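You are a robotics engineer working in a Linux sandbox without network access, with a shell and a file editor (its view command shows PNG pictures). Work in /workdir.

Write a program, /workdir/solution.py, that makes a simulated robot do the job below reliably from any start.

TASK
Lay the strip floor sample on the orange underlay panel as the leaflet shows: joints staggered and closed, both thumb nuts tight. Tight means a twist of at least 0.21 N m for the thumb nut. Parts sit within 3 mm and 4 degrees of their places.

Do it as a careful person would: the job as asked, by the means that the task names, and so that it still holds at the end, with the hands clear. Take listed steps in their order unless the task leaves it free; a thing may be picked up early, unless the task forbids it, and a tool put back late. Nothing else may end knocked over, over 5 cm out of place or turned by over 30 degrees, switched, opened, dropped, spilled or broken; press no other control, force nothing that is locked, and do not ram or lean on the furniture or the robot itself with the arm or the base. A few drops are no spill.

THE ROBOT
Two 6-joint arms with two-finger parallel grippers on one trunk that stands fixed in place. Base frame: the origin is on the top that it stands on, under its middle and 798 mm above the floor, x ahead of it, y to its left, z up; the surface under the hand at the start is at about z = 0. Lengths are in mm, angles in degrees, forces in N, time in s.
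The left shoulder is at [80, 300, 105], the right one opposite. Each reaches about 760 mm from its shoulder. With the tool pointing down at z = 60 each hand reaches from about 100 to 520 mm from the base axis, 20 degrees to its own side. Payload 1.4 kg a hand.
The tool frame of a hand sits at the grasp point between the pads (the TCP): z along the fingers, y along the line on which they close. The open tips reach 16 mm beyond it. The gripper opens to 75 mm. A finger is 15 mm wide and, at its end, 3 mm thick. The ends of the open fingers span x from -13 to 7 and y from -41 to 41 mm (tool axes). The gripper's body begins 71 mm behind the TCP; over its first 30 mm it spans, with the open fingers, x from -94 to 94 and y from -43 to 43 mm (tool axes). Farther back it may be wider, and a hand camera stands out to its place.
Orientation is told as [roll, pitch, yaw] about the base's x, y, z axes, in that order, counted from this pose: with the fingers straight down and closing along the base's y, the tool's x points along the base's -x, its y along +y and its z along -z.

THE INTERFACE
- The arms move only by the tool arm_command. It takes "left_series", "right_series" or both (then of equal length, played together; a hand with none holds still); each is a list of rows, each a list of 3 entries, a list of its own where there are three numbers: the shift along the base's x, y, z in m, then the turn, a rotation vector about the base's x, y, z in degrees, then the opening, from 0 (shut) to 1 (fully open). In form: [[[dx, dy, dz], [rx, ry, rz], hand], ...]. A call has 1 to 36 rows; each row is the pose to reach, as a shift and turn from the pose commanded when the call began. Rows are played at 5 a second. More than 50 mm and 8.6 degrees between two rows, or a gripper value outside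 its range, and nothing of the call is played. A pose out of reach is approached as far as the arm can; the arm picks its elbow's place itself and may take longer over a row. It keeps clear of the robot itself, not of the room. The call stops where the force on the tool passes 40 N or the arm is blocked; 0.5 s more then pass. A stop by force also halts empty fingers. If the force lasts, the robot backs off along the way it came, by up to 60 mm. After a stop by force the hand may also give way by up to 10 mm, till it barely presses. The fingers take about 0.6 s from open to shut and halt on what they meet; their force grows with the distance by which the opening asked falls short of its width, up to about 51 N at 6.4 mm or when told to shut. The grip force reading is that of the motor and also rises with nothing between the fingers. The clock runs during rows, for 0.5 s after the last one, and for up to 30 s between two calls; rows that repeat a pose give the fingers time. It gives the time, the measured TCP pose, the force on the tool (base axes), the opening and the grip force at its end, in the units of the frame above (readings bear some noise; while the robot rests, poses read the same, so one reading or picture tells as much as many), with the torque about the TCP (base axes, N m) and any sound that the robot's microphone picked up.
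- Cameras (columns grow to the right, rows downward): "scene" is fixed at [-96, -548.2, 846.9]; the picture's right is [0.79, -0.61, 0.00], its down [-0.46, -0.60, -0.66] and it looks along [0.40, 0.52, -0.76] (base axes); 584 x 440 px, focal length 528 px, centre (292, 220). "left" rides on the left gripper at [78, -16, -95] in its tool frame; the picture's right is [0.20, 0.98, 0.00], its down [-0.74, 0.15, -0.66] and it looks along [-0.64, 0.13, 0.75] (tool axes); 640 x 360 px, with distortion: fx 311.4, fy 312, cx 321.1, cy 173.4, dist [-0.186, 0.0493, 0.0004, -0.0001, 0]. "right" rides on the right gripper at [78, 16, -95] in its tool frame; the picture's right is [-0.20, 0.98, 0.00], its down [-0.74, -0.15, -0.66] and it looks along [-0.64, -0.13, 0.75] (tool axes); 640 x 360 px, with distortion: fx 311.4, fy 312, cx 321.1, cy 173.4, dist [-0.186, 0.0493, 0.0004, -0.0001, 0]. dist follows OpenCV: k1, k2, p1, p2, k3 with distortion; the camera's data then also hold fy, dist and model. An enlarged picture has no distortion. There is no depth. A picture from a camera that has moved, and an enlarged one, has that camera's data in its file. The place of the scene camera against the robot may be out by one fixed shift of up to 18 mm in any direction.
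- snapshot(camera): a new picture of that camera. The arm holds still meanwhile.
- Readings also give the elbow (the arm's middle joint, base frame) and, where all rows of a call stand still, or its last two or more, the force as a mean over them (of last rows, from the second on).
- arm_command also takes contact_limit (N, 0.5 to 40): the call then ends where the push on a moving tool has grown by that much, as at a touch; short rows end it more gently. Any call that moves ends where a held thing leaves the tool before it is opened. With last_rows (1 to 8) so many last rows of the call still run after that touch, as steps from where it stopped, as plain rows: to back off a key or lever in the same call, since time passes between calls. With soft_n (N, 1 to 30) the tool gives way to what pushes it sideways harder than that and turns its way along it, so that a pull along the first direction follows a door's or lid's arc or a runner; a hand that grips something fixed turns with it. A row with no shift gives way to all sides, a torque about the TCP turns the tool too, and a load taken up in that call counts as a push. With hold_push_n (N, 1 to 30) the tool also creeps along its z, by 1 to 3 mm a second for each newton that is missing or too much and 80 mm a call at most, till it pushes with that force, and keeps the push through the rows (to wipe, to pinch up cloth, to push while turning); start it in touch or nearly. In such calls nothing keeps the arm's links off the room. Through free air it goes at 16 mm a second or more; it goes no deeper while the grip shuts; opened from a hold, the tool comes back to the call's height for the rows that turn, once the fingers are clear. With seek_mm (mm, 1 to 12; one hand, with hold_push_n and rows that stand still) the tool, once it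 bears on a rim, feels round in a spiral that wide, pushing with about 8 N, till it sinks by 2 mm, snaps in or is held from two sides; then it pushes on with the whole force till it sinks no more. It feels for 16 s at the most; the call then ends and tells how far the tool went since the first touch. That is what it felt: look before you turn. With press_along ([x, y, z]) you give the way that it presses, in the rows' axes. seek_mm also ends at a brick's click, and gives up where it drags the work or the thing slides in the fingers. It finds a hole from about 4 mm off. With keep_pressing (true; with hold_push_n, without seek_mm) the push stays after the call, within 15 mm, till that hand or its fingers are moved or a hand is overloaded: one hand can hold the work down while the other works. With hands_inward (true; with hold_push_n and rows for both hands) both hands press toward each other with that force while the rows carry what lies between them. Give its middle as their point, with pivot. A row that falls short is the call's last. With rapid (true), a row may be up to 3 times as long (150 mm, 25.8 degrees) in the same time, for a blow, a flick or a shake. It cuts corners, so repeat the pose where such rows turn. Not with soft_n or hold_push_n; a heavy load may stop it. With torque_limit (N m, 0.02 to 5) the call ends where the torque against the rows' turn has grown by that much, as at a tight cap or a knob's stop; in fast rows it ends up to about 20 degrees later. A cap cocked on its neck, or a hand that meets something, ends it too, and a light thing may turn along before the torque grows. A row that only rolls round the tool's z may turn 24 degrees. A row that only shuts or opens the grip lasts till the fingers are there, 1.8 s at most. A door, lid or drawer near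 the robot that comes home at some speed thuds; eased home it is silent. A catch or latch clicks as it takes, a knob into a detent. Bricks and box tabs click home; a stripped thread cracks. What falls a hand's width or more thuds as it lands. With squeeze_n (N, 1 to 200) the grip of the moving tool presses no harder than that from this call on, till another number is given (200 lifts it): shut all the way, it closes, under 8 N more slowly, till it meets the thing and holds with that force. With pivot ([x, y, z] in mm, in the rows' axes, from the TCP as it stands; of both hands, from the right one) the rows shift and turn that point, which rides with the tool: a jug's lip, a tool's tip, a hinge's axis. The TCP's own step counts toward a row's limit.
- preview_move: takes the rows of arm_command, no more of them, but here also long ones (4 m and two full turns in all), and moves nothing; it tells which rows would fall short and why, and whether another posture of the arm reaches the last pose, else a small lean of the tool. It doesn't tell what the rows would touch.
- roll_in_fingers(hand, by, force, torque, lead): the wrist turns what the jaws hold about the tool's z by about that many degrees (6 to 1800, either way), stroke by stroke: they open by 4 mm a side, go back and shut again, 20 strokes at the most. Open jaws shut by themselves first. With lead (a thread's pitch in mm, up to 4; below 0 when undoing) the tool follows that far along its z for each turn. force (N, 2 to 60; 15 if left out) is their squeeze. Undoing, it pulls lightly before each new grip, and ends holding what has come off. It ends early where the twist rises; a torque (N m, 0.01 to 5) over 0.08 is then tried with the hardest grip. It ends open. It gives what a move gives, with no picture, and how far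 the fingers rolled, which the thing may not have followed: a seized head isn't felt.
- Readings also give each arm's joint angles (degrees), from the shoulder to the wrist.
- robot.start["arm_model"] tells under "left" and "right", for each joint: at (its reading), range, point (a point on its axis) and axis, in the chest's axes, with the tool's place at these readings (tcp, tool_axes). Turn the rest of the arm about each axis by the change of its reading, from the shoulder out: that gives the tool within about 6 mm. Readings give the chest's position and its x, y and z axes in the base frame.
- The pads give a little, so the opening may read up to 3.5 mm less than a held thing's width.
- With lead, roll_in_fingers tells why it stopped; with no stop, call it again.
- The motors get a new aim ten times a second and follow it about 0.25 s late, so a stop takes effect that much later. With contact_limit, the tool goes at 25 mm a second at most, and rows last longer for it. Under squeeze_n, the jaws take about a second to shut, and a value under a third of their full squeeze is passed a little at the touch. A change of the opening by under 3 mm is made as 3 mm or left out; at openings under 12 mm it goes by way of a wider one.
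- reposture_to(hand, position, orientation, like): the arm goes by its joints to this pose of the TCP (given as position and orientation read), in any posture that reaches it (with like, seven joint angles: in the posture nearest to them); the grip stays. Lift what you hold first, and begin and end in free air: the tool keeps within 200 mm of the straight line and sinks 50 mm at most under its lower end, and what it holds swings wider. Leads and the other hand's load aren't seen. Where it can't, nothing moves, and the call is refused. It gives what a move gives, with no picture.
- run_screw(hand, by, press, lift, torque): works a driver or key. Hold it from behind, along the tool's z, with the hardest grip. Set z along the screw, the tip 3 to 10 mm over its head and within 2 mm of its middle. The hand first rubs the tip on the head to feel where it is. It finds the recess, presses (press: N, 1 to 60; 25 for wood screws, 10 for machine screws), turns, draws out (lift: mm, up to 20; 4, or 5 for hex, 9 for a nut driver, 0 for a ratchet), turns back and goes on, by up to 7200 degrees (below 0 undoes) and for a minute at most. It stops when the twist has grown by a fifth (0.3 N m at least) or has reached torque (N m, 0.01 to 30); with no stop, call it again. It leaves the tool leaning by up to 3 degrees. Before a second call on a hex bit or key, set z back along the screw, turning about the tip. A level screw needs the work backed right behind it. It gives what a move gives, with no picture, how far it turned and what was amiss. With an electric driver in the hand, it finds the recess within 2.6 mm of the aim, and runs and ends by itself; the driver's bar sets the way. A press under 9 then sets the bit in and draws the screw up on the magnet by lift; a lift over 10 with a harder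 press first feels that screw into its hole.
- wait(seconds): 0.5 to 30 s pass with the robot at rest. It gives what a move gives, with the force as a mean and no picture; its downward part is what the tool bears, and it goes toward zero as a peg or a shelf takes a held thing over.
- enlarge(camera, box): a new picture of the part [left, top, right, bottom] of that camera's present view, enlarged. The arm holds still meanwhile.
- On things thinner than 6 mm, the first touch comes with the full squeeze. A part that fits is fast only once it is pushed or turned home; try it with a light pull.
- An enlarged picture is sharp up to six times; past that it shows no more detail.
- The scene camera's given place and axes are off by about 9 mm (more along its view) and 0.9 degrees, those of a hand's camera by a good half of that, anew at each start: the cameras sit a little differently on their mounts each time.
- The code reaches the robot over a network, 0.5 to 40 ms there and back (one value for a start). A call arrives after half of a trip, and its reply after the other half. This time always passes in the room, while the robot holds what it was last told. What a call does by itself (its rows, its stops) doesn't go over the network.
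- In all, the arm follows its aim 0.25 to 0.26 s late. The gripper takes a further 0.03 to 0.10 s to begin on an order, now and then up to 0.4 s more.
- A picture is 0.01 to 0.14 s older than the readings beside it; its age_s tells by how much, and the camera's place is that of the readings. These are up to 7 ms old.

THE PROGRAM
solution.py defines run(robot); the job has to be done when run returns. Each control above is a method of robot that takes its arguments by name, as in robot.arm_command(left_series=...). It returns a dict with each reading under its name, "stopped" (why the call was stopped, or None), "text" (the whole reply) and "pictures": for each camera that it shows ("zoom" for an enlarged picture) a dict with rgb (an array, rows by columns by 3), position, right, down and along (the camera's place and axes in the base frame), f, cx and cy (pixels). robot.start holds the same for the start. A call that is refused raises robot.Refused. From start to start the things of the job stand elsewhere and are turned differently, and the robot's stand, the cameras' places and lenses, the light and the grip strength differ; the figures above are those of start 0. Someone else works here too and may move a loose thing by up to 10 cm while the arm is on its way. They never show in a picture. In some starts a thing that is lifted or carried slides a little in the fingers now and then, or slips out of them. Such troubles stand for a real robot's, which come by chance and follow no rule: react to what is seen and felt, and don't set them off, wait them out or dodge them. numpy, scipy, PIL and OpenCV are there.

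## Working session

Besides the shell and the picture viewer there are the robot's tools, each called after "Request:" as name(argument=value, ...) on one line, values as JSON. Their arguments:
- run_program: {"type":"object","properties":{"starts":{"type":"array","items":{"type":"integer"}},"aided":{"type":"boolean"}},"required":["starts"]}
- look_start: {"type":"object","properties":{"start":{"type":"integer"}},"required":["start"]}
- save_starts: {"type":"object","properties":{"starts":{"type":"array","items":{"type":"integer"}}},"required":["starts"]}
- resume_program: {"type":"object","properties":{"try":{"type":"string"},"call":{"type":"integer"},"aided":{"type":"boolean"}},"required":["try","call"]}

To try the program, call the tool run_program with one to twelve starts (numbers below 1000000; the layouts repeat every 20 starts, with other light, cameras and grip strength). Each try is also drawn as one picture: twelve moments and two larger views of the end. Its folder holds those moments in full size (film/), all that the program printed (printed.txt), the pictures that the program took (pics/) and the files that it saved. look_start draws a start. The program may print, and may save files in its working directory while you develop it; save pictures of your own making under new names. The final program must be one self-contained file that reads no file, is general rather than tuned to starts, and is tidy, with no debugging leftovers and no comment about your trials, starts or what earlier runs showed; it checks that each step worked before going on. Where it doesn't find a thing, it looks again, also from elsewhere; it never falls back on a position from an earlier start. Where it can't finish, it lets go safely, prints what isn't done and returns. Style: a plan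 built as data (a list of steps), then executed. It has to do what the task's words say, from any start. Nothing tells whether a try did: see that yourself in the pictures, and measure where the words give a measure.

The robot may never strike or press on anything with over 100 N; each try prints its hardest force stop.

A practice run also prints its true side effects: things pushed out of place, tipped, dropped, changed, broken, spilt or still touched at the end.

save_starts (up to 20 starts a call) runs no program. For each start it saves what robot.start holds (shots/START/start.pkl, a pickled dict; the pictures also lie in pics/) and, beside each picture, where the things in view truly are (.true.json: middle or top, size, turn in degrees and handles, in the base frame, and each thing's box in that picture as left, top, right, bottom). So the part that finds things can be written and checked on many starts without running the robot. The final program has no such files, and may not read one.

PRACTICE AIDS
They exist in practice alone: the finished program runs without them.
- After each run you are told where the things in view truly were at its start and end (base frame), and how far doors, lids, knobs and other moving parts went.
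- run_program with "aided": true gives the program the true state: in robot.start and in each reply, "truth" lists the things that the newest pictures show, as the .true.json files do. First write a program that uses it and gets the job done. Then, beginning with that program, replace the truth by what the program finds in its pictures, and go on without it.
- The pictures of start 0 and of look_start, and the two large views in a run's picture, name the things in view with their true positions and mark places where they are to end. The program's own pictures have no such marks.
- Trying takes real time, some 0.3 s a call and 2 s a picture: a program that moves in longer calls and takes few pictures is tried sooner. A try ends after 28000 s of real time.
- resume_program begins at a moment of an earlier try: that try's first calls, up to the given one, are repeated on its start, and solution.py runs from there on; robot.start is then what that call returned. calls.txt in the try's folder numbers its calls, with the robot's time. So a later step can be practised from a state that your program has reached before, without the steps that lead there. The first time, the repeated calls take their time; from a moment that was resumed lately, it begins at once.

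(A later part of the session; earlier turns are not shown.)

```bash
cd /workdir; cat src/s8*.py
```

```text
# ---------------------------------------------------------------- handling parts

def outline_points(thing):
    low, high = thing.shape.low, thing.shape.high
    return apply(thing.pose, grid(spaced(low[X], high[X], 25), (low[Y], high[Y]), [high[Z]]))


def look_at(cell, arm, points, near, distance, unlike=()):
    """A picture of the points from about that distance, and from another side than some earlier views."""
    arm.opening, arm.drift = FULL_OPENING, np.eye(4)
    cell.park(cell.other(arm))
    for q in cell.viewpoints(arm, points, near, distance, unlike)[:8]:
        for view in cell.tour(arm, [q]):
            return view
    raise Trouble("the %s camera can't get a view" % arm.name)


AIM_SPREAD = np.array([1.5, 1.5, 0.8, 0.25, 0.25, 0.4])


def register(cell, view, others=()):
    """Corrects the view's pose so that it has the panel in its known place; returns the correction.

    More than the arm can be out means that the panel itself has moved.
    """
    panel = sight_panel(cell, [view], cell.panel.pose, AIM_SPREAD, others)
    if panel.score < 0.74:
        wider = sight_panel(cell, [view], cell.panel.pose, (6, 6, 1, 0.3, 0.3, 2), others)
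        panel = wider if wider.score > panel.score + 0.04 else panel
    change = untwist(inv(cell.panel.pose) @ panel.pose)
    moved = norm(change[:2]) + 2 * abs(change[5]) > 3.5
    dev.note('panel', cell, panel, [view], change)  #dev
    if panel.score < (0.7 if moved else 0.52):
        raise Trouble("the panel isn't where it was")
    if moved:
        cell.move_panel(panel.pose)
    correction = cell.panel.pose @ inv(panel.pose)
    view.pose = correction @ view.pose
    return correction


def fit_closely(thing, view, others):
    """The thing fitted to one view alone, within what the arm's aim may be out."""
    return fit(Thing(thing.shape, thing.pose), [view], level_spread(thing.pose, 2, 0.6, 0.5, 0.8), others)


def inspect(cell, part, arm, near):
    """Fits a loose part anew to close views from two sides, in all the ways in which it might lie."""
    others, views = cell.all_but(part), []
    for _ in range(2):
        views.append(look_at(cell, arm, outline_points(part), near, 140 + part.shape.radius * 0.8, views))
    tries = ranked_fits(part.shape, [part.pose] + other_poses(cell.bare_ground(), part), views, others)[:5]
    merits = [np.mean([quality(fit_closely(thing, view, others)) for view in views]) for thing in tries]
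    found = max(zip(tries, merits), key=lambda pair: quality(pair[0]) + 2 * pair[1])[0]
    dev.note('inspect', cell, found, views, untwist(inv(part.pose) @ found.pose), np.array(merits))  #dev
    if max(merits) < 0.5:
        cell.give_up(part, "the %s isn't where it was")
    part.pose = found.pose


def sight_from_above(cell, arm, part):
    """Fits a part from just over it; tells whether it lies the way round that it was thought to."""
    view, others = cell.look(arm), cell.all_but(part)
    seen = fit_closely(part, view, others)
    turned = [] if part.shape is NUT else [pose for pose in other_poses(cell.bare_ground(), seen)
                                           if norm(untwist(inv(seen.pose) @ pose)[3:]) > 60]
    rival = fit_closely(ranked_fits(part.shape, turned, [view], others)[0], view, others) if turned else seen
    dev.note('last', cell, seen, [view], untwist(inv(part.pose) @ seen.pose), round(rival.score, 2))  #dev
    if max(seen.score, rival.score) < 0.52:
        cell.give_up(part, "the %s isn't where it was")
    as_thought = rival.score < seen.score + 0.06
    part.pose = seen.pose if as_thought else rival.pose
    return as_thought


def held_up(miss):
    """Whether the tool misses its goal by more than the joints' friction explains."""
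    return miss[Z] < -4.5 or norm(miss[:3]) > 6


def take(cell, move):
    """Takes the part with the planned grip and lifts it, unless it turns out to lie the other way round."""
    part, arm = move.part, move.arm
    arm.opening = move.width + OPEN_TO_TAKE
    cell.travel(arm, arm.raised(arm.joints(shift(z=STRAIGHT_RISE) @ part.pose @ move.grip), 14), rest=2)
    if not sight_from_above(cell, arm, part):
        return False
    goal = part.pose @ move.grip
    arm.glide(shift(z=STRAIGHT_RISE - 1) @ goal)
    if held_up(arm.settle(goal, 1.2)):
        raise Trouble("the fingers don't get down round the %s" % part.shape.name)
    arm.jaws(0)
    dev.say('width', arm.width, arm.reply[arm.name + '_finger_force'])  #dev
    if not -4.5 < arm.width - move.width < 4:
        raise Trouble("the %s isn't in the fingers" % part.shape.name)
    arm.load, arm.grip_width = Thing(part.shape, inv(arm.pose) @ part.pose), move.width
    cell.parts.remove(part)
    arm.glide(shift(z=STRAIGHT_RISE) @ goal)
    return True


def measure_load(cell, arm, view):
    """Finds how the part sits in the fingers, and returns where it is."""
    shape, expected = arm.load.shape, arm.pose @ arm.load.pose
    others = cell.laid + [cell.panel]

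    def merit(thing):
        return thing.score if shape is NUT else min(thing.score, max(thing.ends) + 0.1)

    held = fit(Thing(shape, expected), [view], (1.5, 0.8, 1, 1, 1.2, 0.7), others, 1.5)
    if merit(held) < 0.65:
        wider = max((fit(Thing(shape, arm.pose @ spin(Y, turn) @ arm.load.pose), [view], (7, 1.2, 4, 2, 4, 1), others, 2)
                     for turn in (0, -9, 9, -20, 20)), key=merit)
        if wider.score > held.score + 0.08 or merit(wider) > max(merit(held) + 0.06, 0.76):
            held = wider
    dev.note('held', cell, held, [view], untwist(inv(expected) @ held.pose))  #dev
    if held.score < 0.45:
        raise Trouble("the %s can't be made out in the fingers" % shape.name)
    arm.load = Thing(shape, inv(arm.pose) @ held.pose)
    return held.pose


def sighting_posture(cell, arm, goal, mark):
    """A posture that holds the part near its goal, and in which the camera tells best where the mark is."""
    shifts, tool = grid(range(-50, 51, 25), range(-50, 51, 25), (14, 25, 40, 60)), goal @ inv(arm.load.pose)
    q = np.r_[arm.joints(shift(*shifts.T) @ tool), [arm.raised(arm.joints(tool), 40)]]
    usable = arm.leeway(q) > 2
    usable[usable] = cell.headroom(arm, q[usable], 9) > 12
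    ends = apply(inv(mark.pose) @ goal, grid(arm.load.shape.high[X] * np.array([-0.7, 0.7]), [0], [0]))
    levers = np.array([np.r_[axis, np.cross(end, axis) * RAD] for end in ends for axis in np.eye(3)[:2]])
    view, best = cell.blank_view(arm), (np.inf, q[-1])
    for posture, distance in zip(q[usable], np.r_[norm(shifts), 100][usable]):
        view.pose = arm.camera(posture)
        slope = Probe(mark, [view], cell.laid + cell.parts).slope
        doubt = np.linalg.inv(slope.T @ slope * 0.15 + np.diag(AIM_SPREAD ** -2))
        cost = np.sqrt(np.trace(levers @ doubt @ levers.T) / 2) + distance / 250 + 2 * (len(slope) < 24)
        best = min(best, (cost, posture), key=lambda option: option[0])
    dev.say('sighting', round(best[0], 2), between(tool, arm.tool(best[1]))[:3].round())  #dev
    return best[1]


def sight_load(cell, arm, goal):
    """Holds the part near its goal, and finds it in one picture with the panel or, for a nut, with the stud."""
    mark = Thing(STUD, goal) if arm.load.shape is NUT else cell.panel
    cell.travel(arm, sighting_posture(cell, arm, goal, mark), rest=2)
    view, held = cell.look(arm, True), Thing(arm.load.shape, arm.pose @ arm.load.pose)
    if mark is cell.panel:
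        arm.drift = register(cell, view, [held]) @ arm.drift
    else:
        fit(mark, [view], (2.2, 2.2, 0.4, 0.1, 0.1, 0.1), [held])
        dev.note('stud', cell, mark, [view], untwist(inv(goal) @ mark.pose))  #dev
        if mark.score < 0.45:
            raise Trouble("the stud isn't where it was")
        arm.drift = shift(*(goal - mark.pose)[:3, 3]) @ arm.drift
    view.pose = arm.camera(arm.q)
    measure_load(cell, arm, view)


def held_off(cell, arm, place):
    """How far the held part is from a place on the panel, after a look at how it sits in the fingers."""
    return untwist(inv(cell.panel.pose @ place) @ measure_load(cell, arm, cell.look(arm, True)))


def let_go(cell, arm, extra=OPEN_TO_LEAVE):
    """Opens the fingers and takes them off the part, which then counts as loose."""
    part, arm.load = Thing(arm.load.shape, arm.pose @ arm.load.pose), None
    cell.parts.append(part)
    arm.jaws(arm.grip_width + extra)
    if arm.grip_width != GRIPS[part.shape].width:
        arm.glide(arm.pose @ shift(z=-42), 50)
        return part
    rise = part.corners[:, Z].max() + 5 - apply(arm.pose, both_fingers(FINGER_ENDS, arm.width))[:, Z].min()
    arm.glide(shift(z=min(rise, STRAIGHT_RISE)) @ arm.pose)
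    if rise > STRAIGHT_RISE:
        arm.lift(rise - STRAIGHT_RISE)
    return part


def put_down(cell, arm, planner):
    """Leaves the held part in a free, level place from which it can go on best."""
    stages = planner.stages(cell.ground(), arm.grip_width)
    for slack in (HELD_SLACK, HELD_SLACK, 6, 10):
        cost, tool = planner.best_stage(arm, inv(arm.load.pose), arm.grip_width, cell.ground(), *stages, slack)
        if np.isfinite(cost):
            cell.travel(arm, arm.joints(shift(z=33) @ tool), rest=2)
            before = arm.load.pose
            measure_load(cell, arm, cell.look(arm, True))
            if norm(untwist(inv(before) @ arm.load.pose)) < 2 + slack:
                tool = tool @ before @ inv(arm.load.pose)
                arm.settle(shift(z=10) @ tool, 1.5)
                arm.glide(shift(z=0.5) @ tool, 30, 0.8)
                return let_go(cell, arm, OPEN_TO_TAKE)
    raise Trouble("no place to put the %s down" % arm.load.shape.name)


def push(cell, part, frame, side, stroke, depth, back_off):
    """Pushes a part along the y axis of a frame with the fingertips, and lifts them again."""
    arm, opening, touch = plan_push(cell, part, frame, side, stroke, depth, back_off)
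    arm.opening = opening
    start, end = (frame @ shift(y=side * y) @ touch for y in (back_off, -stroke))
    dev.say('push', arm.name, arm.opening, untwist(touch @ inv(FINGERS_DOWN)))  #dev
    cell.travel(arm, arm.joints(shift(z=STRAIGHT_RISE) @ start), rest=2)
    if held_up(arm.settle(start, 1.2)):
        raise Trouble("the fingers don't get down beside the %s" % part.shape.name)
    arm.glide(end, 25, 0.8)
    arm.glide(shift(z=6) @ frame @ shift(y=side * (6 - stroke)) @ touch)
    arm.lift(STRAIGHT_RISE)
    return arm


def press(cell, part, spot, depth):
    """Presses on a spot on top of a part with the shut fingers, and returns the arm."""
    turn, pitch = grid(range(0, 360, 15), range(-30, 31, 10)).T
    tools = part.pose @ shift(*spot) @ spin(Z, turn) @ spin(Y, pitch) @ FINGERS_DOWN @ shift(-1, 0, -16)
    costs = {arm: hold_costs(arm, cell.ground(), shift(z=7) @ tools, [0]) + np.abs(pitch) / 15 for arm in cell.arms}
    arm = min(costs, key=lambda arm: costs[arm].min())
    if not np.isfinite(costs[arm].min()):
        raise Trouble("no way to press the %s down" % part.shape.name)
    tool, arm.opening = tools[costs[arm].argmin()], 0
    cell.travel(arm, arm.joints(shift(z=STRAIGHT_RISE) @ tool), rest=2)
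    arm.settle(shift(z=5) @ tool, 1)
    arm.glide(shift(z=-depth) @ tool, 20, 0.8)
    arm.glide(shift(z=STRAIGHT_RISE) @ tool)
    return arm


def draw_nearer(cell, part):
    """Draws a part that lies too far out toward the nearer arm."""
    frame = levelled(part.pose, BOARD_TOP)
    foot = min((arm.foot[:3, 3] for arm in cell.arms), key=lambda foot: norm(foot - part.centre))
    side = -np.sign(apply(inv(frame), foot)[Y])
    if part.shape is NUT or tilt_of(part.pose) > 45 or norm(foot - part.centre) < 400:
        cell.give_up(part, "no grip reaches the %s")
    push(cell, part, frame, side, 45, 2.5, 12)
    cell.parts.remove(part)
    raise Trouble("the %s had to be drawn nearer" % part.shape.name)


def pick_up(cell, planner, parts):
    """Chooses one of the parts, looks closely at it and takes it; returns the move."""
    inspected = []
    for _ in range(len(parts) + 3):
        move = planner.best_move(inspected[-1:] or parts)
        if move.arm is None and inspected and len(parts) > 1:
            move = planner.best_move(parts)
        dev.say('move', planner.shape.name, move.arm and move.arm.name, round(move.cost, 1), move.staged, move.arm and untwist(move.grip @ inv(FINGERS_DOWN)))  #dev
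        if move.arm is None:
            draw_nearer(cell, move.part)
        if move.part not in inspected:
            inspect(cell, move.part, move.arm, move.arm.joints(move.part.pose @ move.grip))
            inspected.append(move.part)
        elif take(cell, move):
            return move
    raise Trouble("it isn't clear how the %s lies" % planner.shape.name)


def set_aside(cell, part):
    planner = Planner(cell, part.shape)
    put_down(cell, pick_up(cell, planner, [part]).arm, planner)


def fetch(cell, shape, goal):
    """Gets a part of that shape into a hand, held so that it can be laid at the goal; returns the arm and its goal."""
    for _ in range(6):
        for arm in (arm for arm in cell.arms if arm.load):
            planner = Planner(cell, arm.load.shape, goal if arm.load.shape is shape else None)
            reached = planner.held_goal(arm) if arm.load.shape is shape else None
            if reached is not None:
                return arm, reached
            put_down(cell, arm, planner)
        parts = [part for part in cell.parts if part.shape is shape]
        if not parts:
            raise Trouble("no %s is to be found" % shape.name)
        on_panel = [part for part in parts if cell.on_panel(part)][:1]
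        planner = Planner(cell, shape, goal, cell.ground_without(*on_panel) if on_panel else None)
        if not np.isfinite(list(planner.laying.values())).any():
            raise Trouble("no hand reaches the place of the %s" % shape.name)
        move = pick_up(cell, planner, on_panel or parts)
        if move.staged:
            put_down(cell, move.arm, planner)
    raise Trouble("the %s can't be brought to its place" % shape.name)


def make_room(cell, shape, place):
    """Sets aside what lies on the panel, and what could no longer be taken once the part is in its place."""
    for part in [part for part in cell.parts if part.shape is not shape]:
        planner, coming = Planner(cell, part.shape), Thing(shape, cell.panel.pose @ place)
        barred = False
        if shape is SKIRTING and norm(part.centre - coming.centre) < 250:
            now, then = (min(planner.taking(arm, part, cell.ground_without(part, more))[0].min() for arm in cell.arms)
                         for more in ([], [coming]))
            barred = then > now + 6
        if barred or cell.on_panel(part):
            set_aside(cell, part)


def carry(cell, shape, place):
    """Brings a part near its place and measures it there; returns the arm, and the place as the arm reaches it."""
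    for _ in range(3):
        arm, goal = fetch(cell, shape, cell.panel.pose @ place)
        sight_load(cell, arm, goal)
        goal = Planner(cell, shape, cell.panel.pose @ place).held_goal(arm)
        if goal is not None:
            return arm, inv(cell.panel.pose) @ goal
    raise Trouble("the %s keeps shifting in the fingers" % shape.name)


def holding_at(cell, arm, pose):
    """The tool's pose that holds the part at a pose on the panel."""
    return cell.panel.pose @ pose @ inv(arm.load.pose)


def sight_laid(cell, arm, part, spread, count=1):
    """Looks at a part on the panel from so many sides, and returns its pose there."""
    rim = grid((-128, 128), spaced(-127, 127, 50), [RAIL_TOP])
    points = apply(cell.panel.pose, np.r_[rim, rim[:, [Y, X, Z]]])
    others, views = cell.all_but(part), []
    for _ in range(count):
        views.append(look_at(cell, arm, np.r_[points, outline_points(part), outline_points(part)], arm.q, 250, views))
        register(cell, views[-1])
    seen = fit(Thing(part.shape, part.pose), views, spread, others, 1.5)
    if seen.score < 0.62:
        wider = fit(Thing(part.shape, part.pose), views, np.multiply(spread, (2, 2, 2, 2, 2, 5)), others, 3)
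        seen = wider if wider.score > seen.score + 0.06 else seen
    dev.note('laid', cell, seen, views, untwist(inv(part.pose) @ seen.pose))  #dev
    if seen.score < 0.5:
        raise Trouble("the %s doesn't lie as it should" % part.shape.name)
    return inv(cell.panel.pose) @ seen.pose


def accept(cell, part):
    cell.parts.remove(part)
    cell.laid.append(part)
```

```bash
cd /workdir; cat src/s9*.py
```

```text
# ---------------------------------------------------------------- the steps of the job

SHORT_OF_HOME = 14.0


def highest_end(offset, half_length):
    """How high the higher end of a part is over its place."""
    return offset[Z] + abs(offset[4]) * RAD * half_length


def set_strip_down(cell, shape, place):
    """Sets a strip down a little short of its place, and returns it."""
    level, inward = shift(y=-SHORT_OF_HOME) @ place, -np.sign(place[X, 3])
    arm, start = carry(cell, shape, level)
    dev.say('lean', untwist(inv(level) @ start)[3].round())  #dev
    for _ in range(3):
        if len(cell.laid) % 2:
            # Between the heights of the rail and of the row's first strip, it moves that one up to its rail.
            first = cell.laid[-1]
            end = (inv(cell.panel.pose) @ first.pose)[X, 3] - inward * (first.shape.high[X] + shape.high[X])
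            outside, inside = min(inward * (end - place[X, 3]), 1) - 4, 2
        else:
            outside = inside = 2.5
        cell.travel(arm, arm.joints(holding_at(cell, arm, shift(inward * outside, 0, STRAIGHT_RISE + 2) @ start)))
        arm.settle(holding_at(cell, arm, shift(inward * outside, 0, 13) @ start), 0.8)
        if inside != outside:
            arm.glide(holding_at(cell, arm, shift(inward * inside, 0, 13) @ start), 20, 0.8)
        arm.glide(holding_at(cell, arm, shift(inward * inside, 0, -1) @ start), 30, 0.8)
        miss = held_off(cell, arm, start)
        dev.say('down at', miss)  #dev
        if highest_end(miss, shape.high[X]) < 4:
            strip = let_go(cell, arm)
            strip.pose = cell.panel.pose @ level @ flat(miss[X], miss[Y], 0, miss[5])
            return strip
        arm.glide(shift(z=STRAIGHT_RISE - miss[Z]) @ arm.pose)
        sight_load(cell, arm, cell.panel.pose @ start)
    raise Trouble("the %s doesn't go down between its neighbours" % shape.name)


def lying_near(cell, shape, place, bounds):
    """A loose part of that shape that lies at the place within bounds on its six freedoms, or None."""
    for part in cell.parts:
        if part.shape is shape and (np.abs(untwist(inv(cell.panel.pose @ place) @ part.pose)) < bounds).all():
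            return part
    return None


def lay_strip(cell, shape, place):
    strip = lying_near(cell, shape, place, (6, 35, 2.5, 3, 3, 10)) or set_strip_down(cell, shape, place)
    for beyond, allowed in ((3, 0.9), (4, 1.1), (5, 1.5), (6, 2)):
        offset = untwist(inv(cell.panel.pose @ place) @ strip.pose)
        frame = cell.panel.pose @ place @ shift(offset[X], offset[Y])
        arm = push(cell, strip, frame, -1, beyond - offset[Y], 6, 6 + 0.7 * abs(offset[5]))
        strip.pose = cell.panel.pose @ place @ shift(offset[X])
        miss = untwist(inv(place) @ sight_laid(cell, arm, strip, (1.5, 3, 0.15, 0.1, 0.1, 1)))
        strip.pose = cell.panel.pose @ place @ twist(miss)
        dev.say('laid at', miss)  #dev
        if abs(miss[Y] + 0.7) + abs(miss[5]) * RAD * shape.high[X] < allowed:
            strip.pose = cell.panel.pose @ place @ shift(miss[X])
            return accept(cell, strip)
    raise Trouble("the joint of the %s doesn't close" % shape.name)


def thread_on_pins(cell, shape, place, pins, release):
    """Lowers a part over two pins of that height, lets go at the release height and returns it and the arm."""
    height = max(release, pins - 9)
    arm, reached = carry(cell, shape, shift(z=height) @ place)
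    home, place = place, shift(z=place[Z, 3] - reached[Z, 3]) @ reached
    dev.say('lean', untwist(inv(home) @ place)[3].round())  #dev
    for along, across in ((0, 0), (0, 0), (2, 0), (-2, 0), (0, 1.7), (0, -1.7), (4, 0), (-4, 0), (7, 0), (-7, 0)):
        cell.travel(arm, arm.joints(holding_at(cell, arm, shift(along, across, pins + 10) @ place)))
        arm.settle(holding_at(cell, arm, shift(along, across, pins + 3.5) @ place), 0.6)
        dev.truth(cell, shape)  #dev
        arm.glide(holding_at(cell, arm, shift(along, across, pins - 10) @ place), 12, 1)
        offset = held_off(cell, arm, place)
        dev.say('on pins at', offset)  #dev
        dev.truth(cell, shape)  #dev
        if highest_end(offset, 85) < pins - 4.5:
            arm.glide(holding_at(cell, arm, shift(offset[X], offset[Y], release) @ place), 20, 1)
            dev.truth(cell, shape)  #dev
            part = let_go(cell, arm, 7)
            part.pose = cell.panel.pose @ home
            return part, arm
        arm.glide(shift(z=14) @ arm.pose)
        sight_load(cell, arm, cell.panel.pose @ shift(z=pins - 9) @ place)
    raise Trouble("the %s doesn't go onto its pins" % shape.name)


def lay_on_pins(cell, shape, place):
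    pins, release = {SKIRTING: (DOWEL_TOP - WALL_TOP, -1), THRESHOLD: (STUD_TOP - UNDERLAY, 14)}[shape]
    part = lying_near(cell, shape, shift(z=pins / 2 - 4) @ place, (3, 3, pins / 2, 8, 8, 2))
    arm = min(cell.arms, key=lambda arm: norm(arm.foot[:3, 3] - cell.panel.centre))
    if part is None:
        part, arm = thread_on_pins(cell, shape, place, pins, release)
    for allowed in (2.6, 3, 3.5, 4):
        part.pose = cell.panel.pose @ place
        offset = untwist(inv(place) @ sight_laid(cell, arm, part, (0.7, 0.7, 3.5, 1, 2, 0.3), 2))
        dev.say('laid at', offset)  #dev
        dev.truth(cell, shape)  #dev
        if highest_end(offset, 85) < allowed:
            return accept(cell, part)
        part.pose = cell.panel.pose @ place @ shift(z=offset[Z]) @ spin(Y, offset[4])
        arm = press(cell, part, (-np.sign(offset[4]) * 55, 7, shape.high[Z]), highest_end(offset, 55) + 4)
        part.pose = cell.panel.pose @ place
    raise Trouble("the %s doesn't go right down" % shape.name)


THREAD_PITCH, FLAT_TO_FLAT = 1.25, 45
SEATING_TORQUE, TIGHTENING_TORQUE = 0.25, 0.45


def turning(arm, axis, grip, first, last, pitch=0.0):
    """Rows that turn a grip clockwise about the z axis of a pose, from one angle to another, along a thread."""
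    angles = -spaced(first, last, 8.2)
    return arm.joints(axis @ flat(0, 0, pitch * angles / 360, angles) @ grip)


def start_nut(cell, place):
    """Sets a nut on its stud and turns it, till a light pull shows that the thread has caught."""
    for along, across in ((0, 0), (0, 0), (3, 0), (-3, 0), (0, 3), (0, -3)):
        arm, top = carry(cell, NUT, shift(*place[:2, 3], STUD_TOP))
        top, grip = cell.panel.pose @ top, inv(arm.load.pose)
        stroke = Planner(cell, NUT, top).strokes(arm, held_grip(arm))[1][0, 0]
        grip = shift(*apply(spin(Z, yaw_of(grip)), (along, across, 0))) @ grip
        cell.travel(arm, arm.joints(top @ shift(z=11) @ grip))
        arm.settle(top @ shift(z=3) @ grip, 1)
        lag = max(arm.glide(top @ shift(z=10) @ grip, 20, 0.7)[Z], 0)
        arm.settle(top @ shift(z=2.5) @ grip, 0.6)
        dev.truth(cell, NUT)  #dev
        arm.glide(top @ shift(z=-3.5) @ grip, 10, 0.7)
        dev.truth(cell, NUT)  #dev
        arm.play(turning(arm, top, shift(z=-3.5) @ grip, 0, stroke, THREAD_PITCH))
        dev.say('first turn', stroke, arm.q.round(), arm.reply[arm.name + '_wrist_force'], untwist(inv(top) @ arm.pose @ arm.load.pose))  #dev
        dev.truth(cell, NUT)  #dev
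        # While the nut may hang on the thread it doesn't count as carried, so that a mishap lets it go.
        here, load, arm.load = arm.pose, arm.load, None
        caught = arm.glide(shift(z=lag + 6) @ here, 20, 0.7)[Z] > lag + 3.2
        if caught:
            arm.glide(here, 20, 0.7)
        arm.load = load
        if caught:
            nut = let_go(cell, arm, 9)
            nut.pose = top @ shift(z=-2)
            return nut
        arm.lift(10)
    raise Trouble("the thumb nut doesn't catch on its stud")


def sight_nut(cell, arm, nut):
    """Finds the nut on its stud from close by; the arm's aim is corrected so that it is where it belongs."""
    view = cell.look(arm)
    seen = fit(Thing(NUT, nut.pose), [view], (1.2, 1.2, 1.5, 0.3, 0.3, 0.1), cell.laid)
    dev.note('nut', cell, seen, [view], untwist(inv(nut.pose) @ seen.pose), (inv(cell.panel.pose) @ seen.pose)[2, 3].round(1))  #dev
    if seen.score < 0.5:
        raise Trouble("the thumb nut isn't on its stud")
    nut.pose = shift(z=(seen.pose - nut.pose)[Z, 3]) @ nut.pose
    arm.drift = shift(*(nut.pose - seen.pose)[:3, 3]) @ arm.drift


def plan_strokes(cell, nut):
    """The arm, the grip in the nut's frame and the angle with which to screw a nut down."""
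    seat = levelled(nut.pose, BOARD_TOP + UNDERLAY + STRIP_HEIGHT + 2)
    planner, grips = Planner(cell, NUT, seat, cell.ground_without(nut)), GRIPS[NUT]
    totals = {arm: planner.laying[arm] + 2 * grips.cost + cell.parked(arm) for arm in cell.arms}
    arm = min(totals, key=lambda arm: totals[arm].min())
    if not np.isfinite(totals[arm].min()):
        raise Trouble("no hand can turn the thumb nut")
    grip = grips.poses[totals[arm].argmin()]
    costs, angles = planner.strokes(arm, grip[None])
    stroke = int(angles[costs.argmin(), 0]) // FLAT_TO_FLAT * FLAT_TO_FLAT
    return arm, inv(seat) @ planner.goals[costs.argmin()] @ shift(z=1.5) @ grip, stroke


def tighten(arm, nut, grip, turned, last):
    """Turns a seated nut on in small steps; tells whether the twist has become firm, and the angle reached."""
    firm = 0
    while firm < 2 and turned < last:
        turned += 1 if firm else 3
        arm.play(np.tile(turning(arm, nut.pose, grip, turned, turned), (3, 1)))
        dev.say('tighten', round(turned, 1), arm.reply[arm.name + '_torque'], arm.width)  #dev
        if arm.width < 20:
            raise Trouble("the fingers slipped off the thumb nut")
        firm = (firm + 1) * (arm.reply[arm.name + "_torque"][Z] > TIGHTENING_TORQUE)
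    return firm == 2, turned


def screw_down(cell, nut):
    """Turns the nut stroke by stroke, with the fingers on the same flats, till it is tight."""
    arm, grip, stroke = plan_strokes(cell, nut)
    dev.say('strokes', arm.name, stroke, untwist(grip @ inv(FINGERS_DOWN)))  #dev
    arm.opening = GRIPS[NUT].width + 10
    cell.travel(arm, arm.joints(shift(z=10) @ nut.pose @ grip), rest=2)
    for number in range(3 + 3600 // stroke):
        if number % 2 == 0:
            sight_nut(cell, arm, nut)
        arm.glide(nut.pose @ grip, 50, 0.7)
        arm.jaws(0)
        seated = arm.play(turning(arm, nut.pose, grip, 0, stroke, THREAD_PITCH), torque_limit=SEATING_TORQUE)
        if arm.width < 20:
            raise Trouble("the fingers slipped off the thumb nut")
        tight, turned = False, (60 - yaw_of(inv(nut.pose) @ arm.pose @ inv(grip))) % 360 - 60
        dev.say('stroke', number, round(turned, 1), arm.reply[arm.name + '_torque'], arm.width, seated)  #dev
        nut.pose = shift(z=-THREAD_PITCH * turned / 360) @ nut.pose
        if seated:
            tight, turned = tighten(arm, nut, grip, turned, min(turned + 50, stroke))
            arm.play(turning(arm, nut.pose, grip, turned, turned - 3))
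        arm.jaws(GRIPS[NUT].width + 10)
        if tight:
            sight_nut(cell, arm, nut)
            dev.truth(cell, NUT)  #dev
            return arm.lift(25)
        arm.play(turning(arm, nut.pose, grip, turned, 0))
    raise Trouble("the thumb nut doesn't get tight")


def fit_nut(cell, shape, place):
    nut = lying_near(cell, shape, place, (4, 4, 11, 12, 12, 181)) or start_nut(cell, place)
    nut.pose = levelled(cell.panel.pose @ place, nut.pose[Z, 3])
    screw_down(cell, nut)
    if (nut.pose - cell.panel.pose @ place)[Z, 3] > 3:
        raise Trouble("the thumb nut is tight, but not down on the bar")
    accept(cell, nut)


def lift_clear(cell, arm):
    """Lifts a hand a little; fingers that may be round a part which they don't carry are opened first."""
    if not cell.parked(arm):
        if not arm.load and 8 < arm.width < FULL_OPENING - 4:
            arm.jaws(arm.width + OPEN_TO_LEAVE + 3)
        arm.lift(25)


def recover(cell):
    """Lifts the hands clear after a mishap and looks at everything anew."""
    for arm in cell.arms:
        lift_clear(cell, arm)
    cell.sure = False
    for arm in sorted(cell.arms, key=lambda arm: -arm.pose[Z, 3]):
        cell.park(arm)
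    for arm in cell.arms:
        arm.anchor(arm.aim)
    take_stock(cell)


Step = collections.namedtuple("Step", "name action shape place")


def make_plan():
    plan = []
    for row, (left, right) in enumerate([(LONG, SHORT), (SHORT, LONG)] * 2):
        y = WALL_Y - 25 - ROW_PITCH * row
        plan += [Step("row %d, left strip" % (row + 1), lay_strip, left, shift(left.high[X] - 120, y, UNDERLAY)),
                 Step("row %d, right strip" % (row + 1), lay_strip, right, shift(120 - right.high[X], y, UNDERLAY))]
    return plan + [
        Step("skirting", lay_on_pins, SKIRTING, shift(0, DOWEL_Y - 3, WALL_TOP)),
        Step("threshold bar", lay_on_pins, THRESHOLD, shift(0, STUD_Y, UNDERLAY)),
        Step("left thumb nut", fit_nut, NUT, shift(-STUD_X, STUD_Y, UNDERLAY + STRIP_HEIGHT)),
        Step("right thumb nut", fit_nut, NUT, shift(STUD_X, STUD_Y, UNDERLAY + STRIP_HEIGHT))]


def carry_out(cell, step):
    """Does a step; after a mishap it looks at everything anew and tries again."""
    for cell.setbacks in range(8):
        try:
            if cell.setbacks:
                recover(cell)
            make_room(cell, step.shape, step.place)
            return step.action(cell, step.shape, step.place)
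        except cell.mishaps as trouble:
            print("%s: %s" % (step.name, trouble))
            dev.say('TROUBLE', step.name, trouble)  #dev
            if dev.late(): break  #dev
    raise Trouble("too many setbacks")


def withdraw(cell, arm):
    """Puts down what the hand still holds, if need be right below it, and takes the hand away."""
    try:
        if arm.load:
            put_down(cell, arm, Planner(cell, arm.load.shape))
    except cell.mishaps:
        if arm.load:
            corners = apply(arm.pose, arm.load.corners)
            arm.glide(shift(z=-Ground(cell.things(), bare=True).room(corners, 0)) @ arm.pose, 40)
            let_go(cell, arm)
    lift_clear(cell, arm)
    cell.park(arm)


def run(robot):
    robot = dev.Proxy(robot)  #dev
    cell, plan = Cell(robot), make_plan()
    try:
        survey(cell)
        dev.trim(plan)  #dev
        while plan:
            dev.checkpoint(cell, plan[0].name, left=len(plan))  #dev
            dev.say('STEP', plan[0].name)  #dev
            carry_out(cell, plan[0])
            del plan[0]
        print("The floor sample is laid, and both thumb nuts are tight.")
    except cell.mishaps as trouble:
        print("Stopped: %s. Not done: %s." % (trouble, "; ".join(step.name for step in plan)))
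    for arm in sorted(cell.arms, key=cell.parked):
        try:
            withdraw(cell, arm)
        except cell.mishaps as trouble:
            print("The %s hand is not clear: %s." % (arm.name, trouble))
    dev.finish(cell)  #dev
```

```bash
cd /workdir; cat dev/hooks.py; cat dev/dry.py; cat dev/ed.py; cat dev/rc.py; cat dev/r2.py; cat dev/r1.py; cat dev/det.sh; cat dev/d2.py; cat build.py; cat dev/lg; ls runs
```

```text
import pickle,time,os,numpy as np,cv2
np.set_printoptions(precision=2,suppress=True,linewidth=200)
G={};MOT=[];LOG=[];N=[0];T0=time.process_time()
def attach(g):
    G['g']=g;survey=g['survey']
    g['survey']=lambda cell: resume(cell) or survey(cell)
class Proxy:
    def __init__(s,robot): s.r=robot;s.start=robot.start;s.n=0;s.last=robot.start;s.clock=robot.start.get('clock',0);s.truth=robot.start.get('truth');ROBOT[0]=s
    def __getattr__(s,name):
        f=getattr(s.r,name)
        if not callable(f) or name=='Refused': return f
        def call(**k):
            s.n+=1;s.last=f(**k);s.clock=s.last.get('clock',s.clock)
            if s.last.get('pictures'): s.truth=s.last.get('truth')
            return s.last
        return call
def pack(t): return t and (t.shape.name,t.pose)
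def checkpoint(cell,tag,**more):
    r=ROBOT[0]
    if 'clock' not in r.last: r.wait(seconds=0.5)
    more.setdefault('left',G.get('left'));G['left']=more['left']
    save(f'ck_{r.n:04d}.pkl',dict(more,n=r.n,clock=r.clock,pictures=r.start['pictures'],fix=[pack(t) for t in (cell.panel,cell.board,cell.leaflet)],parts=[pack(t) for t in cell.parts],laid=[pack(t) for t in cell.laid],
        arms=[dict(errors=a.errors,drift=a.drift,aim=a.aim,opening=a.opening,grip_width=a.grip_width,load=pack(a.load),calibrated=a.calibrated) for a in cell.arms]))
    say('CHECKPOINT call',r.n,tag,'t',r.clock)
def resume(cell):
    import glob,re
    r=ROBOT[0];g=G['g']
    if r.start['clock']<5: return False
    n=re.search(r'start(\d+)',os.getcwd()).group(1)
    C=[pickle.load(open(f,'rb')) for f in sorted(glob.glob(f'/workdir/runs/*_start{n}*/ck_*.pkl'))]
    c=min(C[::-1],key=lambda c:round(abs(c['clock']-r.start['clock']),1));G['ck']=c
    say('RESUME',c['n'],c['clock'],r.start['clock'])
    S={s.name:s for s in (g['PANEL'],g['BOARD'],g['LEAFLET'],*g['STOCK'])};un=lambda t: t and g['Thing'](S[t[0]],t[1])
    r.start=dict(r.start,pictures=c['pictures']);r.n=c['n']
    cell.panel,cell.board,cell.leaflet=map(un,c['fix']);cell.parts=list(map(un,c['parts']));cell.laid=list(map(un,c['laid']));cell.sure=True
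    for a,d in zip(cell.arms,c['arms']): a.__dict__.update(d);a.load=un(d['load'])
    return True
def trim(plan):
    if 'ck' in G: del plan[:len(plan)-G['ck']['left']]
    if G.get('plan'): plan[:]=G['plan'](plan)
def motion(arm,batch,options):
    r=arm.reply
    MOT.append(dict(arm=arm.name,rows=batch,q=arm.q,force=r.get(arm.name+'_wrist_force'),torque=r.get(arm.name+'_torque'),opt=options,stopped=r['stopped'],clock=r['clock'],load=arm.load is not None,width=arm.width))
    if r['stopped']: say('   STOP',arm.name,r['clock'],r['stopped'])
def say(*a):
    with open('log.txt','a') as f: print(*a,file=f)
def cpu(): return round(time.process_time()-T0,1)
def save(name,obj): pickle.dump(obj,open(name,'wb'))
def draw(view,things,scale=1,cover=True,colour=(0,255,0),others=()):
    g=G['g'];im=cv2.resize(view.rgb[:,:,::-1],None,fx=scale,fy=scale,interpolation=cv2.INTER_CUBIC)
    if cover:
        c,_=cv2.findContours(cv2.resize(view.covered,None,fx=scale,fy=scale,interpolation=cv2.INTER_NEAREST),cv2.RETR_LIST,cv2.CHAIN_APPROX_SIMPLE);cv2.drawContours(im,c,-1,(255,255,0),1)
    for t in things:
        i,_=g['visible_edges'](t,view,[o for o in list(things)+list(others) if o is not t])
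        if not len(i): continue
        sh=t.shape;A,B=[view.pixels(g['apply'](t.pose,sh.points[i]+sh.steps[i]*f)) for f in(-.25,.25)]
        for a,b in zip(A,B): cv2.line(im,tuple((((a+.5)*scale-.5)*16).astype(int)),tuple((((b+.5)*scale-.5)*16).astype(int)),colour,1,cv2.LINE_AA,4)
    return im
ROBOT=[None]
def note(tag,cell,thing,views,*more):
    N[0]+=1
    say(f'[{N[0]}] {tag} {thing.shape.name} s{thing.score:.2f} e{np.round(getattr(thing,"ends",0),2)} n{getattr(thing,"seen",0)}',*more,'t',max(a.reply['clock'] for a in cell.arms))
    cv2.imwrite(f'n{N[0]:03d}_{tag}.jpg',draw(views[-1],[thing],1.5,others=[t for t in cell.things() if t.shape is not thing.shape]),[1,85])

NAMES={'long strip':'long floor strip','short strip':'short floor strip','skirting':'skirting board'}
def truth(cell,shape=None):
    g=G['g'];r=ROBOT[0]
    if r is None or 'truth' not in r.r.start: return
    if shape is None or not r.last.get('pictures'): r.snapshot(camera='scene' if shape is None else min(cell.arms,key=lambda a:g['norm'](a.pose[:3,3]-cell.panel.centre)).name)
    T=r.last.get('truth') or r.truth
    if not T: return
    T=T['things'] if isinstance(T,dict) else T
    p=[t for t in T if t['name']=='underlay panel']
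    if not p: return
    P=g['inv'](g['flat'](*p[0]['centre'][:2],9,p[0]['yaw']))
    for t in T:
        c=g['apply'](P,t['centre'])
        if abs(c[:2]).max()<130 and t['name'] not in('underlay panel','blue work board') and (shape is None or t['name']==NAMES.get(shape.name,shape.name)):
            say('TRUE',t['name'],c.round(1),t['yaw']-p[0]['yaw'],t['tilt'],{k:v for k,v in t.items() if k not in('name','centre','size','yaw','tilt','box','foot_top_z')} or '','panel',p[0]['centre'][:2],p[0]['yaw'])
def finish(cell):
    save('mot.pkl',MOT);print('cpu',cpu())
    for a in cell.arms:
        if not a.load: cell.park(a)
    truth(cell)
def late(): return ROBOT[0] is not None and ROBOT[0].clock>2300
# dry run of the plan: perfect kinematics, stubbed vision
import sys,os,time,traceback
os.makedirs('/tmp/dry',exist_ok=True)
from data import *
import sol
os.chdir('/tmp/dry')
from fake import Fake
class Dry(Fake):
    class Refused(Exception): pass
    def __init__(s,cell):
        s.start=cell.robot.start;s.r=dict(s.start);s.t=100;s.cell=cell;s.n=0;s.pics=0;s.turn=0;s.prev=None
        s.M={a.name:a.read_pose(cell.parking(a)) for a in cell.arms}
        for a in cell.arms: a.robot=s;a.aim=cell.parking(a);a.take_note(s.rep());a.calibrated=True
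        cell.robot=s
    def arm_command(s,**k):
        s.n+=1;stopped=None
        for a in s.cell.arms:
            R=k.get(a.name+'_series')
            if not R: continue
            assert 1<=len(R)<=36 and all(0<=r[2]<=1 for r in R)
            P=[s.M[a.name]]+[stepped(s.M[a.name],np.r_[np.array(r[0])*1000,r[1]]) for r in R]
            d=between(np.array(P[:-1]),np.array(P[1:]));f=3 if k.get('rapid') else 1
            assert norm(d[:,:3]).max()<50*f and norm(d[:,3:]).max()<8.6*f,d
            if 'torque_limit' in k:
                i=int((s.turn+np.cumsum(-d[:,5])<2800).sum());s.turn+=-d[:i,5].sum()
                if i<len(R): stopped='torque';P=P[:i+1]
            s.r[a.name+'_torque']=[0,0,.5*(s.turn>2750)]
            if a.load and a.load.shape is NUT and len(R)>5 and d[:,5].sum()<-50 and norm(d[:,:3].sum(0))<30 and a.pose[2,3]<90: s.caught=a.name
            if R[-1][2]>0 and getattr(s,'caught',0)==a.name: s.caught=None
            s.M[a.name]=P[-1];s.t+=len(R)*.2+.5
            w=R[-1][2]*75;T=a.tool(a.read_joints(P[-1]))
            if a.load: w=max(w,a.grip_width-.8)
            else:
                for p in s.cell.parts:
                    l=apply(inv(p.pose)@T,(0,0,12))
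                    if (l>p.shape.low-3).all() and (l<p.shape.high+3).all() and s.r[a.name+'_width']>15:
                        w=max(w,28.7 if p.shape is NUT else np.abs((inv(p.pose)@T)[:3,1]).round()@(p.shape.high-p.shape.low)-.8)
                o=s.cell.other(a)
                if o.load and norm(o.pose[:3,3]-T[:3,3])<200: w=max(w,21)
            s.r[a.name+'_width']=w
        if len(s.cell.laid)!=s.prev: s.prev=len(s.cell.laid);s.turn=0
        return dict(s.rep(),stopped=stopped)
    def snapshot(s,camera): s.pics+=1;return s.start
def fit(thing,views,spread,others=(),effort=1):
    thing.score,thing.ends,thing.seen=.9,[.9,.9],100
    if thing.shape is NUT and rb.turn>2600 and (inv(c.panel.pose)@thing.pose)[2,3]>38: thing.pose=shift(z=40.2-(inv(c.panel.pose)@thing.pose)[2,3])@thing.pose
    return thing
sol.fit=fit
def stock(cell,views=()): cell.sure=True
sol.take_stock=stock
V='-v' in sys.argv
def say(*a):
    if V or a[0] in('TROUBLE',) or (a[0]=='move' and a[4] and ('-m' not in sys.argv or a[3]>30)) or a[0] in ('strokes','sighting') and '-q' not in sys.argv: print('  ',*a[:3 if a[0]=='strokes' else 5 if a[0]=='move' and not V else 99])
dev.say=say;dev.note=dev.truth=dev.checkpoint=dev.motion=lambda *a,**k:0
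_glide=Arm.glide
def glide(a,goal,speed=70.,shake=0.):
    m=_glide(a,goal,speed,shake)
    return m+(0,0,6,0,0,0) if getattr(rb,'caught',0)==a.name and speed==20 else m
Arm.glide=glide
_route=Cell.route
def route(c,arm,start,goal):
    r=_route(c,arm,start,goal)
    if r is None and '-r' in sys.argv:
        for q in (start,goal):
            print('      q',q.round(),arm.tool(q)[:3,3].round(),'room3',c.headroom(arm,q,3).round(),'gap',c.gap(arm,q).round(),[(round(arm.tool(w[-1])[2,3]),round(c.headroom(arm,w[-1])),round(c.headroom(arm,w[-1],5))) for w in c.ascents(arm,q)])
    return r
Cell.route=route
def perturb(c,n):
    R=np.random.default_rng(n);G=shift(400)@flat(*R.uniform(-15,15,2),0,R.uniform(-2.5,2.5))@shift(-400)
    for t in c.things(): t.pose=G@t.pose
    for k in R.choice(12,3,replace=False):
        p=c.parts[k]
        for _ in range(30):
            a=R.uniform(0,2*np.pi);d=R.uniform(40,100);x,y=p.centre[:2]+d*np.array([np.cos(a),np.sin(a)])
            if p.shape is SKIRTING and tilt_of(p.pose)>45: break
            P=lying_poses(c.bare_ground(),p.shape,x,y,yaw_of(p.pose)+R.uniform(-25,25))[0];t=Thing(p.shape,P)
            g=Ground(c.all_but(p),bare=True);pts=apply(P,grid(*(spaced(l,h,8) for l,h in zip(p.shape.low,p.shape.high))))
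            if g.heights(pts,3).max()<10 and np.hypot(pts[:,0]-60,np.abs(pts[:,1])-300).min()>50 and np.hypot(pts[:,0],pts[:,1]).min()>60:
                p.pose=P;p.moved=True;break
    print('panel',c.panel.centre[:2].round(),round(yaw_of(c.panel.pose)),'moved',[(p.shape.name,*p.centre.round().tolist(),round(yaw_of(p.pose))) for p in c.parts if hasattr(p,'moved')])
skip=[int(a[2:]) for a in sys.argv if a.startswith('-s')]
for n in [int(a) for a in sys.argv[1:] if a.isdigit()]:
    c=cached(n);c.sure=True;'-m' in sys.argv and perturb(c,n);rb=Dry(c);t=time.time();print('layout',n)
    for i,step in enumerate(make_plan()):
        if skip and i<skip[0]:
            p=[p for p in c.parts if p.shape is step.shape][0];p.pose=c.panel.pose@step.place;accept(c,p);continue
        try: make_room(c,step.shape,step.place);step.action(c,step.shape,step.place)
        except Trouble as e:
            print('   FAIL',step.name,e,[(p.centre.round().tolist(),round(yaw_of(p.pose))) for p in c.parts+c.disproved if p.shape is step.shape],flush=True)
            if V: traceback.print_exc()
            held=[a for a in c.arms if a.load]
            for a in held: c.parts.append(a.load);a.load=None
            P=[p for p in c.parts if p.shape is step.shape]
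            if P: p=P[-1];p.pose=c.panel.pose@step.place;accept(c,p)
    print('   calls',rb.n,'pics',rb.pics,'t',round(rb.t),'cpu',round(time.time()-t),flush=True)
def sub(f,a,b,n=1):
    f='/workdir/src/'+f;s=open(f).read(); assert s.count(a)>=1,(f,a); open(f,'w').write(s.replace(a,b) if n==0 else s.replace(a,b,n))
def span(f,a,b,new):
    f='/workdir/src/'+f;s=open(f).read(); i=s.index(a); j=s.index(b,i) if b else len(s); open(f,'w').write(s[:i]+new+s[j:])
G,SH,V,A,C,F,GR,SK,J='s1_geom.py s2_shapes.py s3_vision.py s4_arm.py s5_cell.py s6_find.py s7_grips.py s8_skills.py s9_job.py'.split()
from data import *
def cell_at(f):
    c_=pickle.load(open(f,'rb'));d=pickle.load(open('/workdir/dev/cell0.pkl','rb'))
    class R: start=dict(d["start"],pictures=c_["pictures"]);Refused=KeyError
    c=Cell(R);S={s.name:s for s in (PANEL,BOARD,LEAFLET,*STOCK)};un=lambda t: t and Thing(S[t[0]],t[1])
    c.panel,c.board,c.leaflet=map(un,c_['fix']);c.parts=list(map(un,c_['parts']));c.laid=list(map(un,c_['laid']));c.sure=True
    for a,d in zip(c.arms,c_['arms']): a.__dict__.update(d);a.load=un(d['load']);a.q=a.aim
    return c,c_
def run_views(run,c,first,last):
    """views of a run's calls first..last, posed with the cell's calibration"""
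    import os,cv2
    M=pickle.load(open(run+'/mot.pkl','rb'));T={int(l.split()[0]):float(l.split()[1]) for l in open(run+'/calls.txt') if l.split()[0].isdigit()}
    V=[];S=[int(l.split()[0]) for l in open(run+'/calls.txt') if 'snapshot' in l]
    F=sorted((f for f in glob.glob(run+'/pics/*.json') if '/000_' not in f),key=lambda f:int(os.path.basename(f).split('_')[0]))
    for n,f in zip(S[-len(F):],F):
        name=os.path.basename(f)[:-5].split('_')[1]
        if not first<=n<=last or name not in('left','right'): continue
        a=c.arms[name=='right'];m=[m for m in M if m['arm']==name and m['clock']<=T[n]+.06][-1]
        pic=dict(json.load(open(f)),rgb=cv2.imread(f[:-5]+'.png')[:,:,::-1])
        a.width=m['width'];a.drift=np.eye(4);v=View(pic,a.camera(m['q']));v.arm,v.q,v.n,v.t,v.width=a,m['q'],n,T[n],m['width'];v.cover(a.blinds(False),2);V.append(v)
    return V
def ck_before(run,call):
    return [f for f in sorted(glob.glob(run+'/ck_*.pkl')) if int(f[-8:-4])<=call][-1]
from rc import *
import os,cv2,sys
def surveys():
    for n in range(100,116):
        c,V,d=load(n);c2=cached(n);c.board,c.leaflet,c.parts=c2.board,c2.leaflet,c2.parts;yield n,c,V
    for run in sorted(glob.glob('/workdir/runs/02[34]_*')):
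        c,k=cell_at(sorted(glob.glob(run+'/ck_*'))[0]);yield int(run[-3:]),c,run_views(run,c,0,k['n'])
if __name__=='__main__':
  for n,c,V in surveys():
    sk=[p for p in c.parts if p.shape is SKIRTING] or [Thing(SKIRTING,flat(320,396,9,0))]
    m=c.panel.centre;o=Overhead(m-(420,620,0),m+(420,620,0),4);f=lambda r,g,b:(b-r)/(r+g+b)
    h=o.blend(V,9,f);w,b=np.nanpercentile(h,(35,93));bb=np.nanmedian(h[o.under(c.board,-10)&~o.under(c.panel,10)]);b2=np.nanpercentile(h[o.under(c.board,0)],75)
    hs=o.blend(V,30,f);g=o.blend(V,30,lambda r,g,b:g);loc=apply(inv(flat(*sk[0].centre,yaw_of(sk[0].pose))),o.points(30));u=(abs(loc[...,0])<110)&(abs(loc[...,1])<10)
    print(n,np.array([w,b,bb,b2,np.nanmedian(hs[u]),np.nanmedian(hs[u])-b2]).round(3).tolist(),round(np.nanmedian(g[u])),round(np.nanmedian(g[o.under(c.board,-10)&~o.under(c.panel,10)])))
from rc import *
import os,cv2
run='/workdir/runs/024_start300'
c,k=cell_at(sorted(glob.glob(run+'/ck_*'))[0]);V=run_views(run,c,0,k['n']);print(len(V))
os.chdir('/tmp');c.parts=[]
middle=c.board.centre
S=Search(c,V,np.array([0,middle[1]-600,0]),middle+(370,600,0),True)
white=S.map(24, lambda red, green, blue: green * np.clip(1.4 - np.abs((blue - red) / (red + green + blue) + 0.045) / 0.06, 0, 1))
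hue=S.map(24, lambda red, green, blue: (blue - red) / (red + green + blue))
print(S.overhead.peaks(S.rating(SKIRTING),range(0,180,3),6,S.allowed,(30,22)))
for t in S.candidates(SKIRTING,1): print(t.centre,yaw_of(t.pose),t.score,quality(t),t.merit)
rgb=np.stack([S.map(24,lambda r,g,b,i=i:(b,g,r)[i]) for i in range(3)],-1)
cv2.imwrite('/tmp/m.png',np.concatenate([np.nan_to_num(rgb),np.nan_to_num(white)[...,None].repeat(3,-1),np.nan_to_num(hue*800+128)[...,None].repeat(3,-1)],1)[::-1].clip(0,255).astype(np.uint8))
i=np.argmin(np.abs(S.overhead.xs[0]-320));j=np.argmin(np.abs(S.overhead.ys[:,0]-396));print(hue[j-15:j+15,i])
cd /workdir; export OMP_NUM_THREADS=1 OPENBLAS_NUM_THREADS=1; python3 build.py lib; cd dev; (python3 d2.py 100 101 102 103 104 105 106 107 > /tmp/a.txt 2>&1 &  python3 d2.py 108 109 110 111 112 113 114 115 > /tmp/b.txt 2>&1; wait); cat /tmp/a.txt /tmp/b.txt
from data import *
import time,sys
dev.say=lambda *a: 0
for n in map(int,sys.argv[1:]):
    c,V,d=load(n);t=time.time();T=truth(n,c.panel.pose);dev.G['cand']=[]
    c.board=find_board(c,V);c.leaflet=find_leaflet(c,V);t1=time.time()-t
    m=c.board.centre
    F=Search(c,V,m-(330,620,0),m+(380,620,0),False).find(STOCK,[]);C=dev.G['cand']
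    out=[]
    for sh in STOCK:
        o=[]
        for x in [x for x in F if x.shape is sh]+sorted([x for x in C if x.shape is sh and not any(overlap(x,f) for f in F)],key=lambda x:-quality(x))[:1]:
            tt=min([y for y in T if y[0] is sh],key=lambda y:norm(y[1]-x.centre));e=norm(tt[1]-x.centre)
            dy=(yaw_of(x.pose)-tt[2]+180)%360-180 if sh is not NUT else 0;dt=tilt_of(x.pose)-tt[3]
            o.append((f"{quality(x)*100:.0f}" if x in F else f"({quality(x)*100:.0f})")+(f"[{e:.0f}mm {dy:.0f}d t{dt:.0f}]" if x in F and (e>4.5 or abs(dy)>2.5 or abs(dt)>5) else ''))
        out.append(sh.name[:3]+' '+' '.join(o)+(' MISSING' if sum(x.shape is sh for x in F)<STOCK[sh] else ''))
    print(n,f'{time.time()-t:.0f}s',' | '.join(out),flush=True)
import sys,glob
final='final' in sys.argv
out=[]
for f in sorted(glob.glob('/workdir/src/s*.py')):
    L=open(f).read().rstrip('\n').split('\n')
    if final: L=[l for l in L if not l.rstrip().endswith('#dev')]
    out.append('\n'.join(L))
txt='\n\n\n'.join(out)+'\n'
if not final:
    txt=txt.replace('import itertools\n','import itertools, sys\nsys.path.insert(0,"/workdir/dev")\nimport hooks as dev\n',1)+'\ndev.attach(globals())\n'
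    for a in sys.argv[1:]:
        if a.endswith('.py'): txt+='\n'+open(a).read()
open('/workdir/dev/sol.py','w').write(txt)
if 'lib' not in sys.argv: open('/workdir/solution.py','w').write(txt)
#!/bin/bash
# lg run [pattern to drop]
d=$(ls -d /workdir/runs/*_start$1 | tail -1); grep -v -E "^(learn|spot|misses|leaflet|board|stock| +-?[0-9]|${2:-zzz})" $d/log.txt | sed -E 's/ +/ /g; s/\[ /[/g' | cut -c1-170
002_start0
003_start0
004_start0
005_start0
006_start0
006_start14
007_start0
008_start14
009_start100
009_start103
009_start112
009_start113
010_start101
010_start102
010_start104
010_start105
010_start106
010_start107
010_start108
010_start109
010_start110
010_start111
010_start114
010_start115
011_start100
012_start100
013_start100
013_start114
015_start120
015_start122
015_start123
015_start125
016_start0
017_start0
018_start125
019_start125
020_start125
021_start125
022_start125
023_start209
023_start214
023_start216
023_start217
023_start218
023_start219
024_start219
024_start300
024_start301
024_start302
024_start303
024_start304
024_start305
024_start306
024_start307
024_start308
024_start310
024_start312
```

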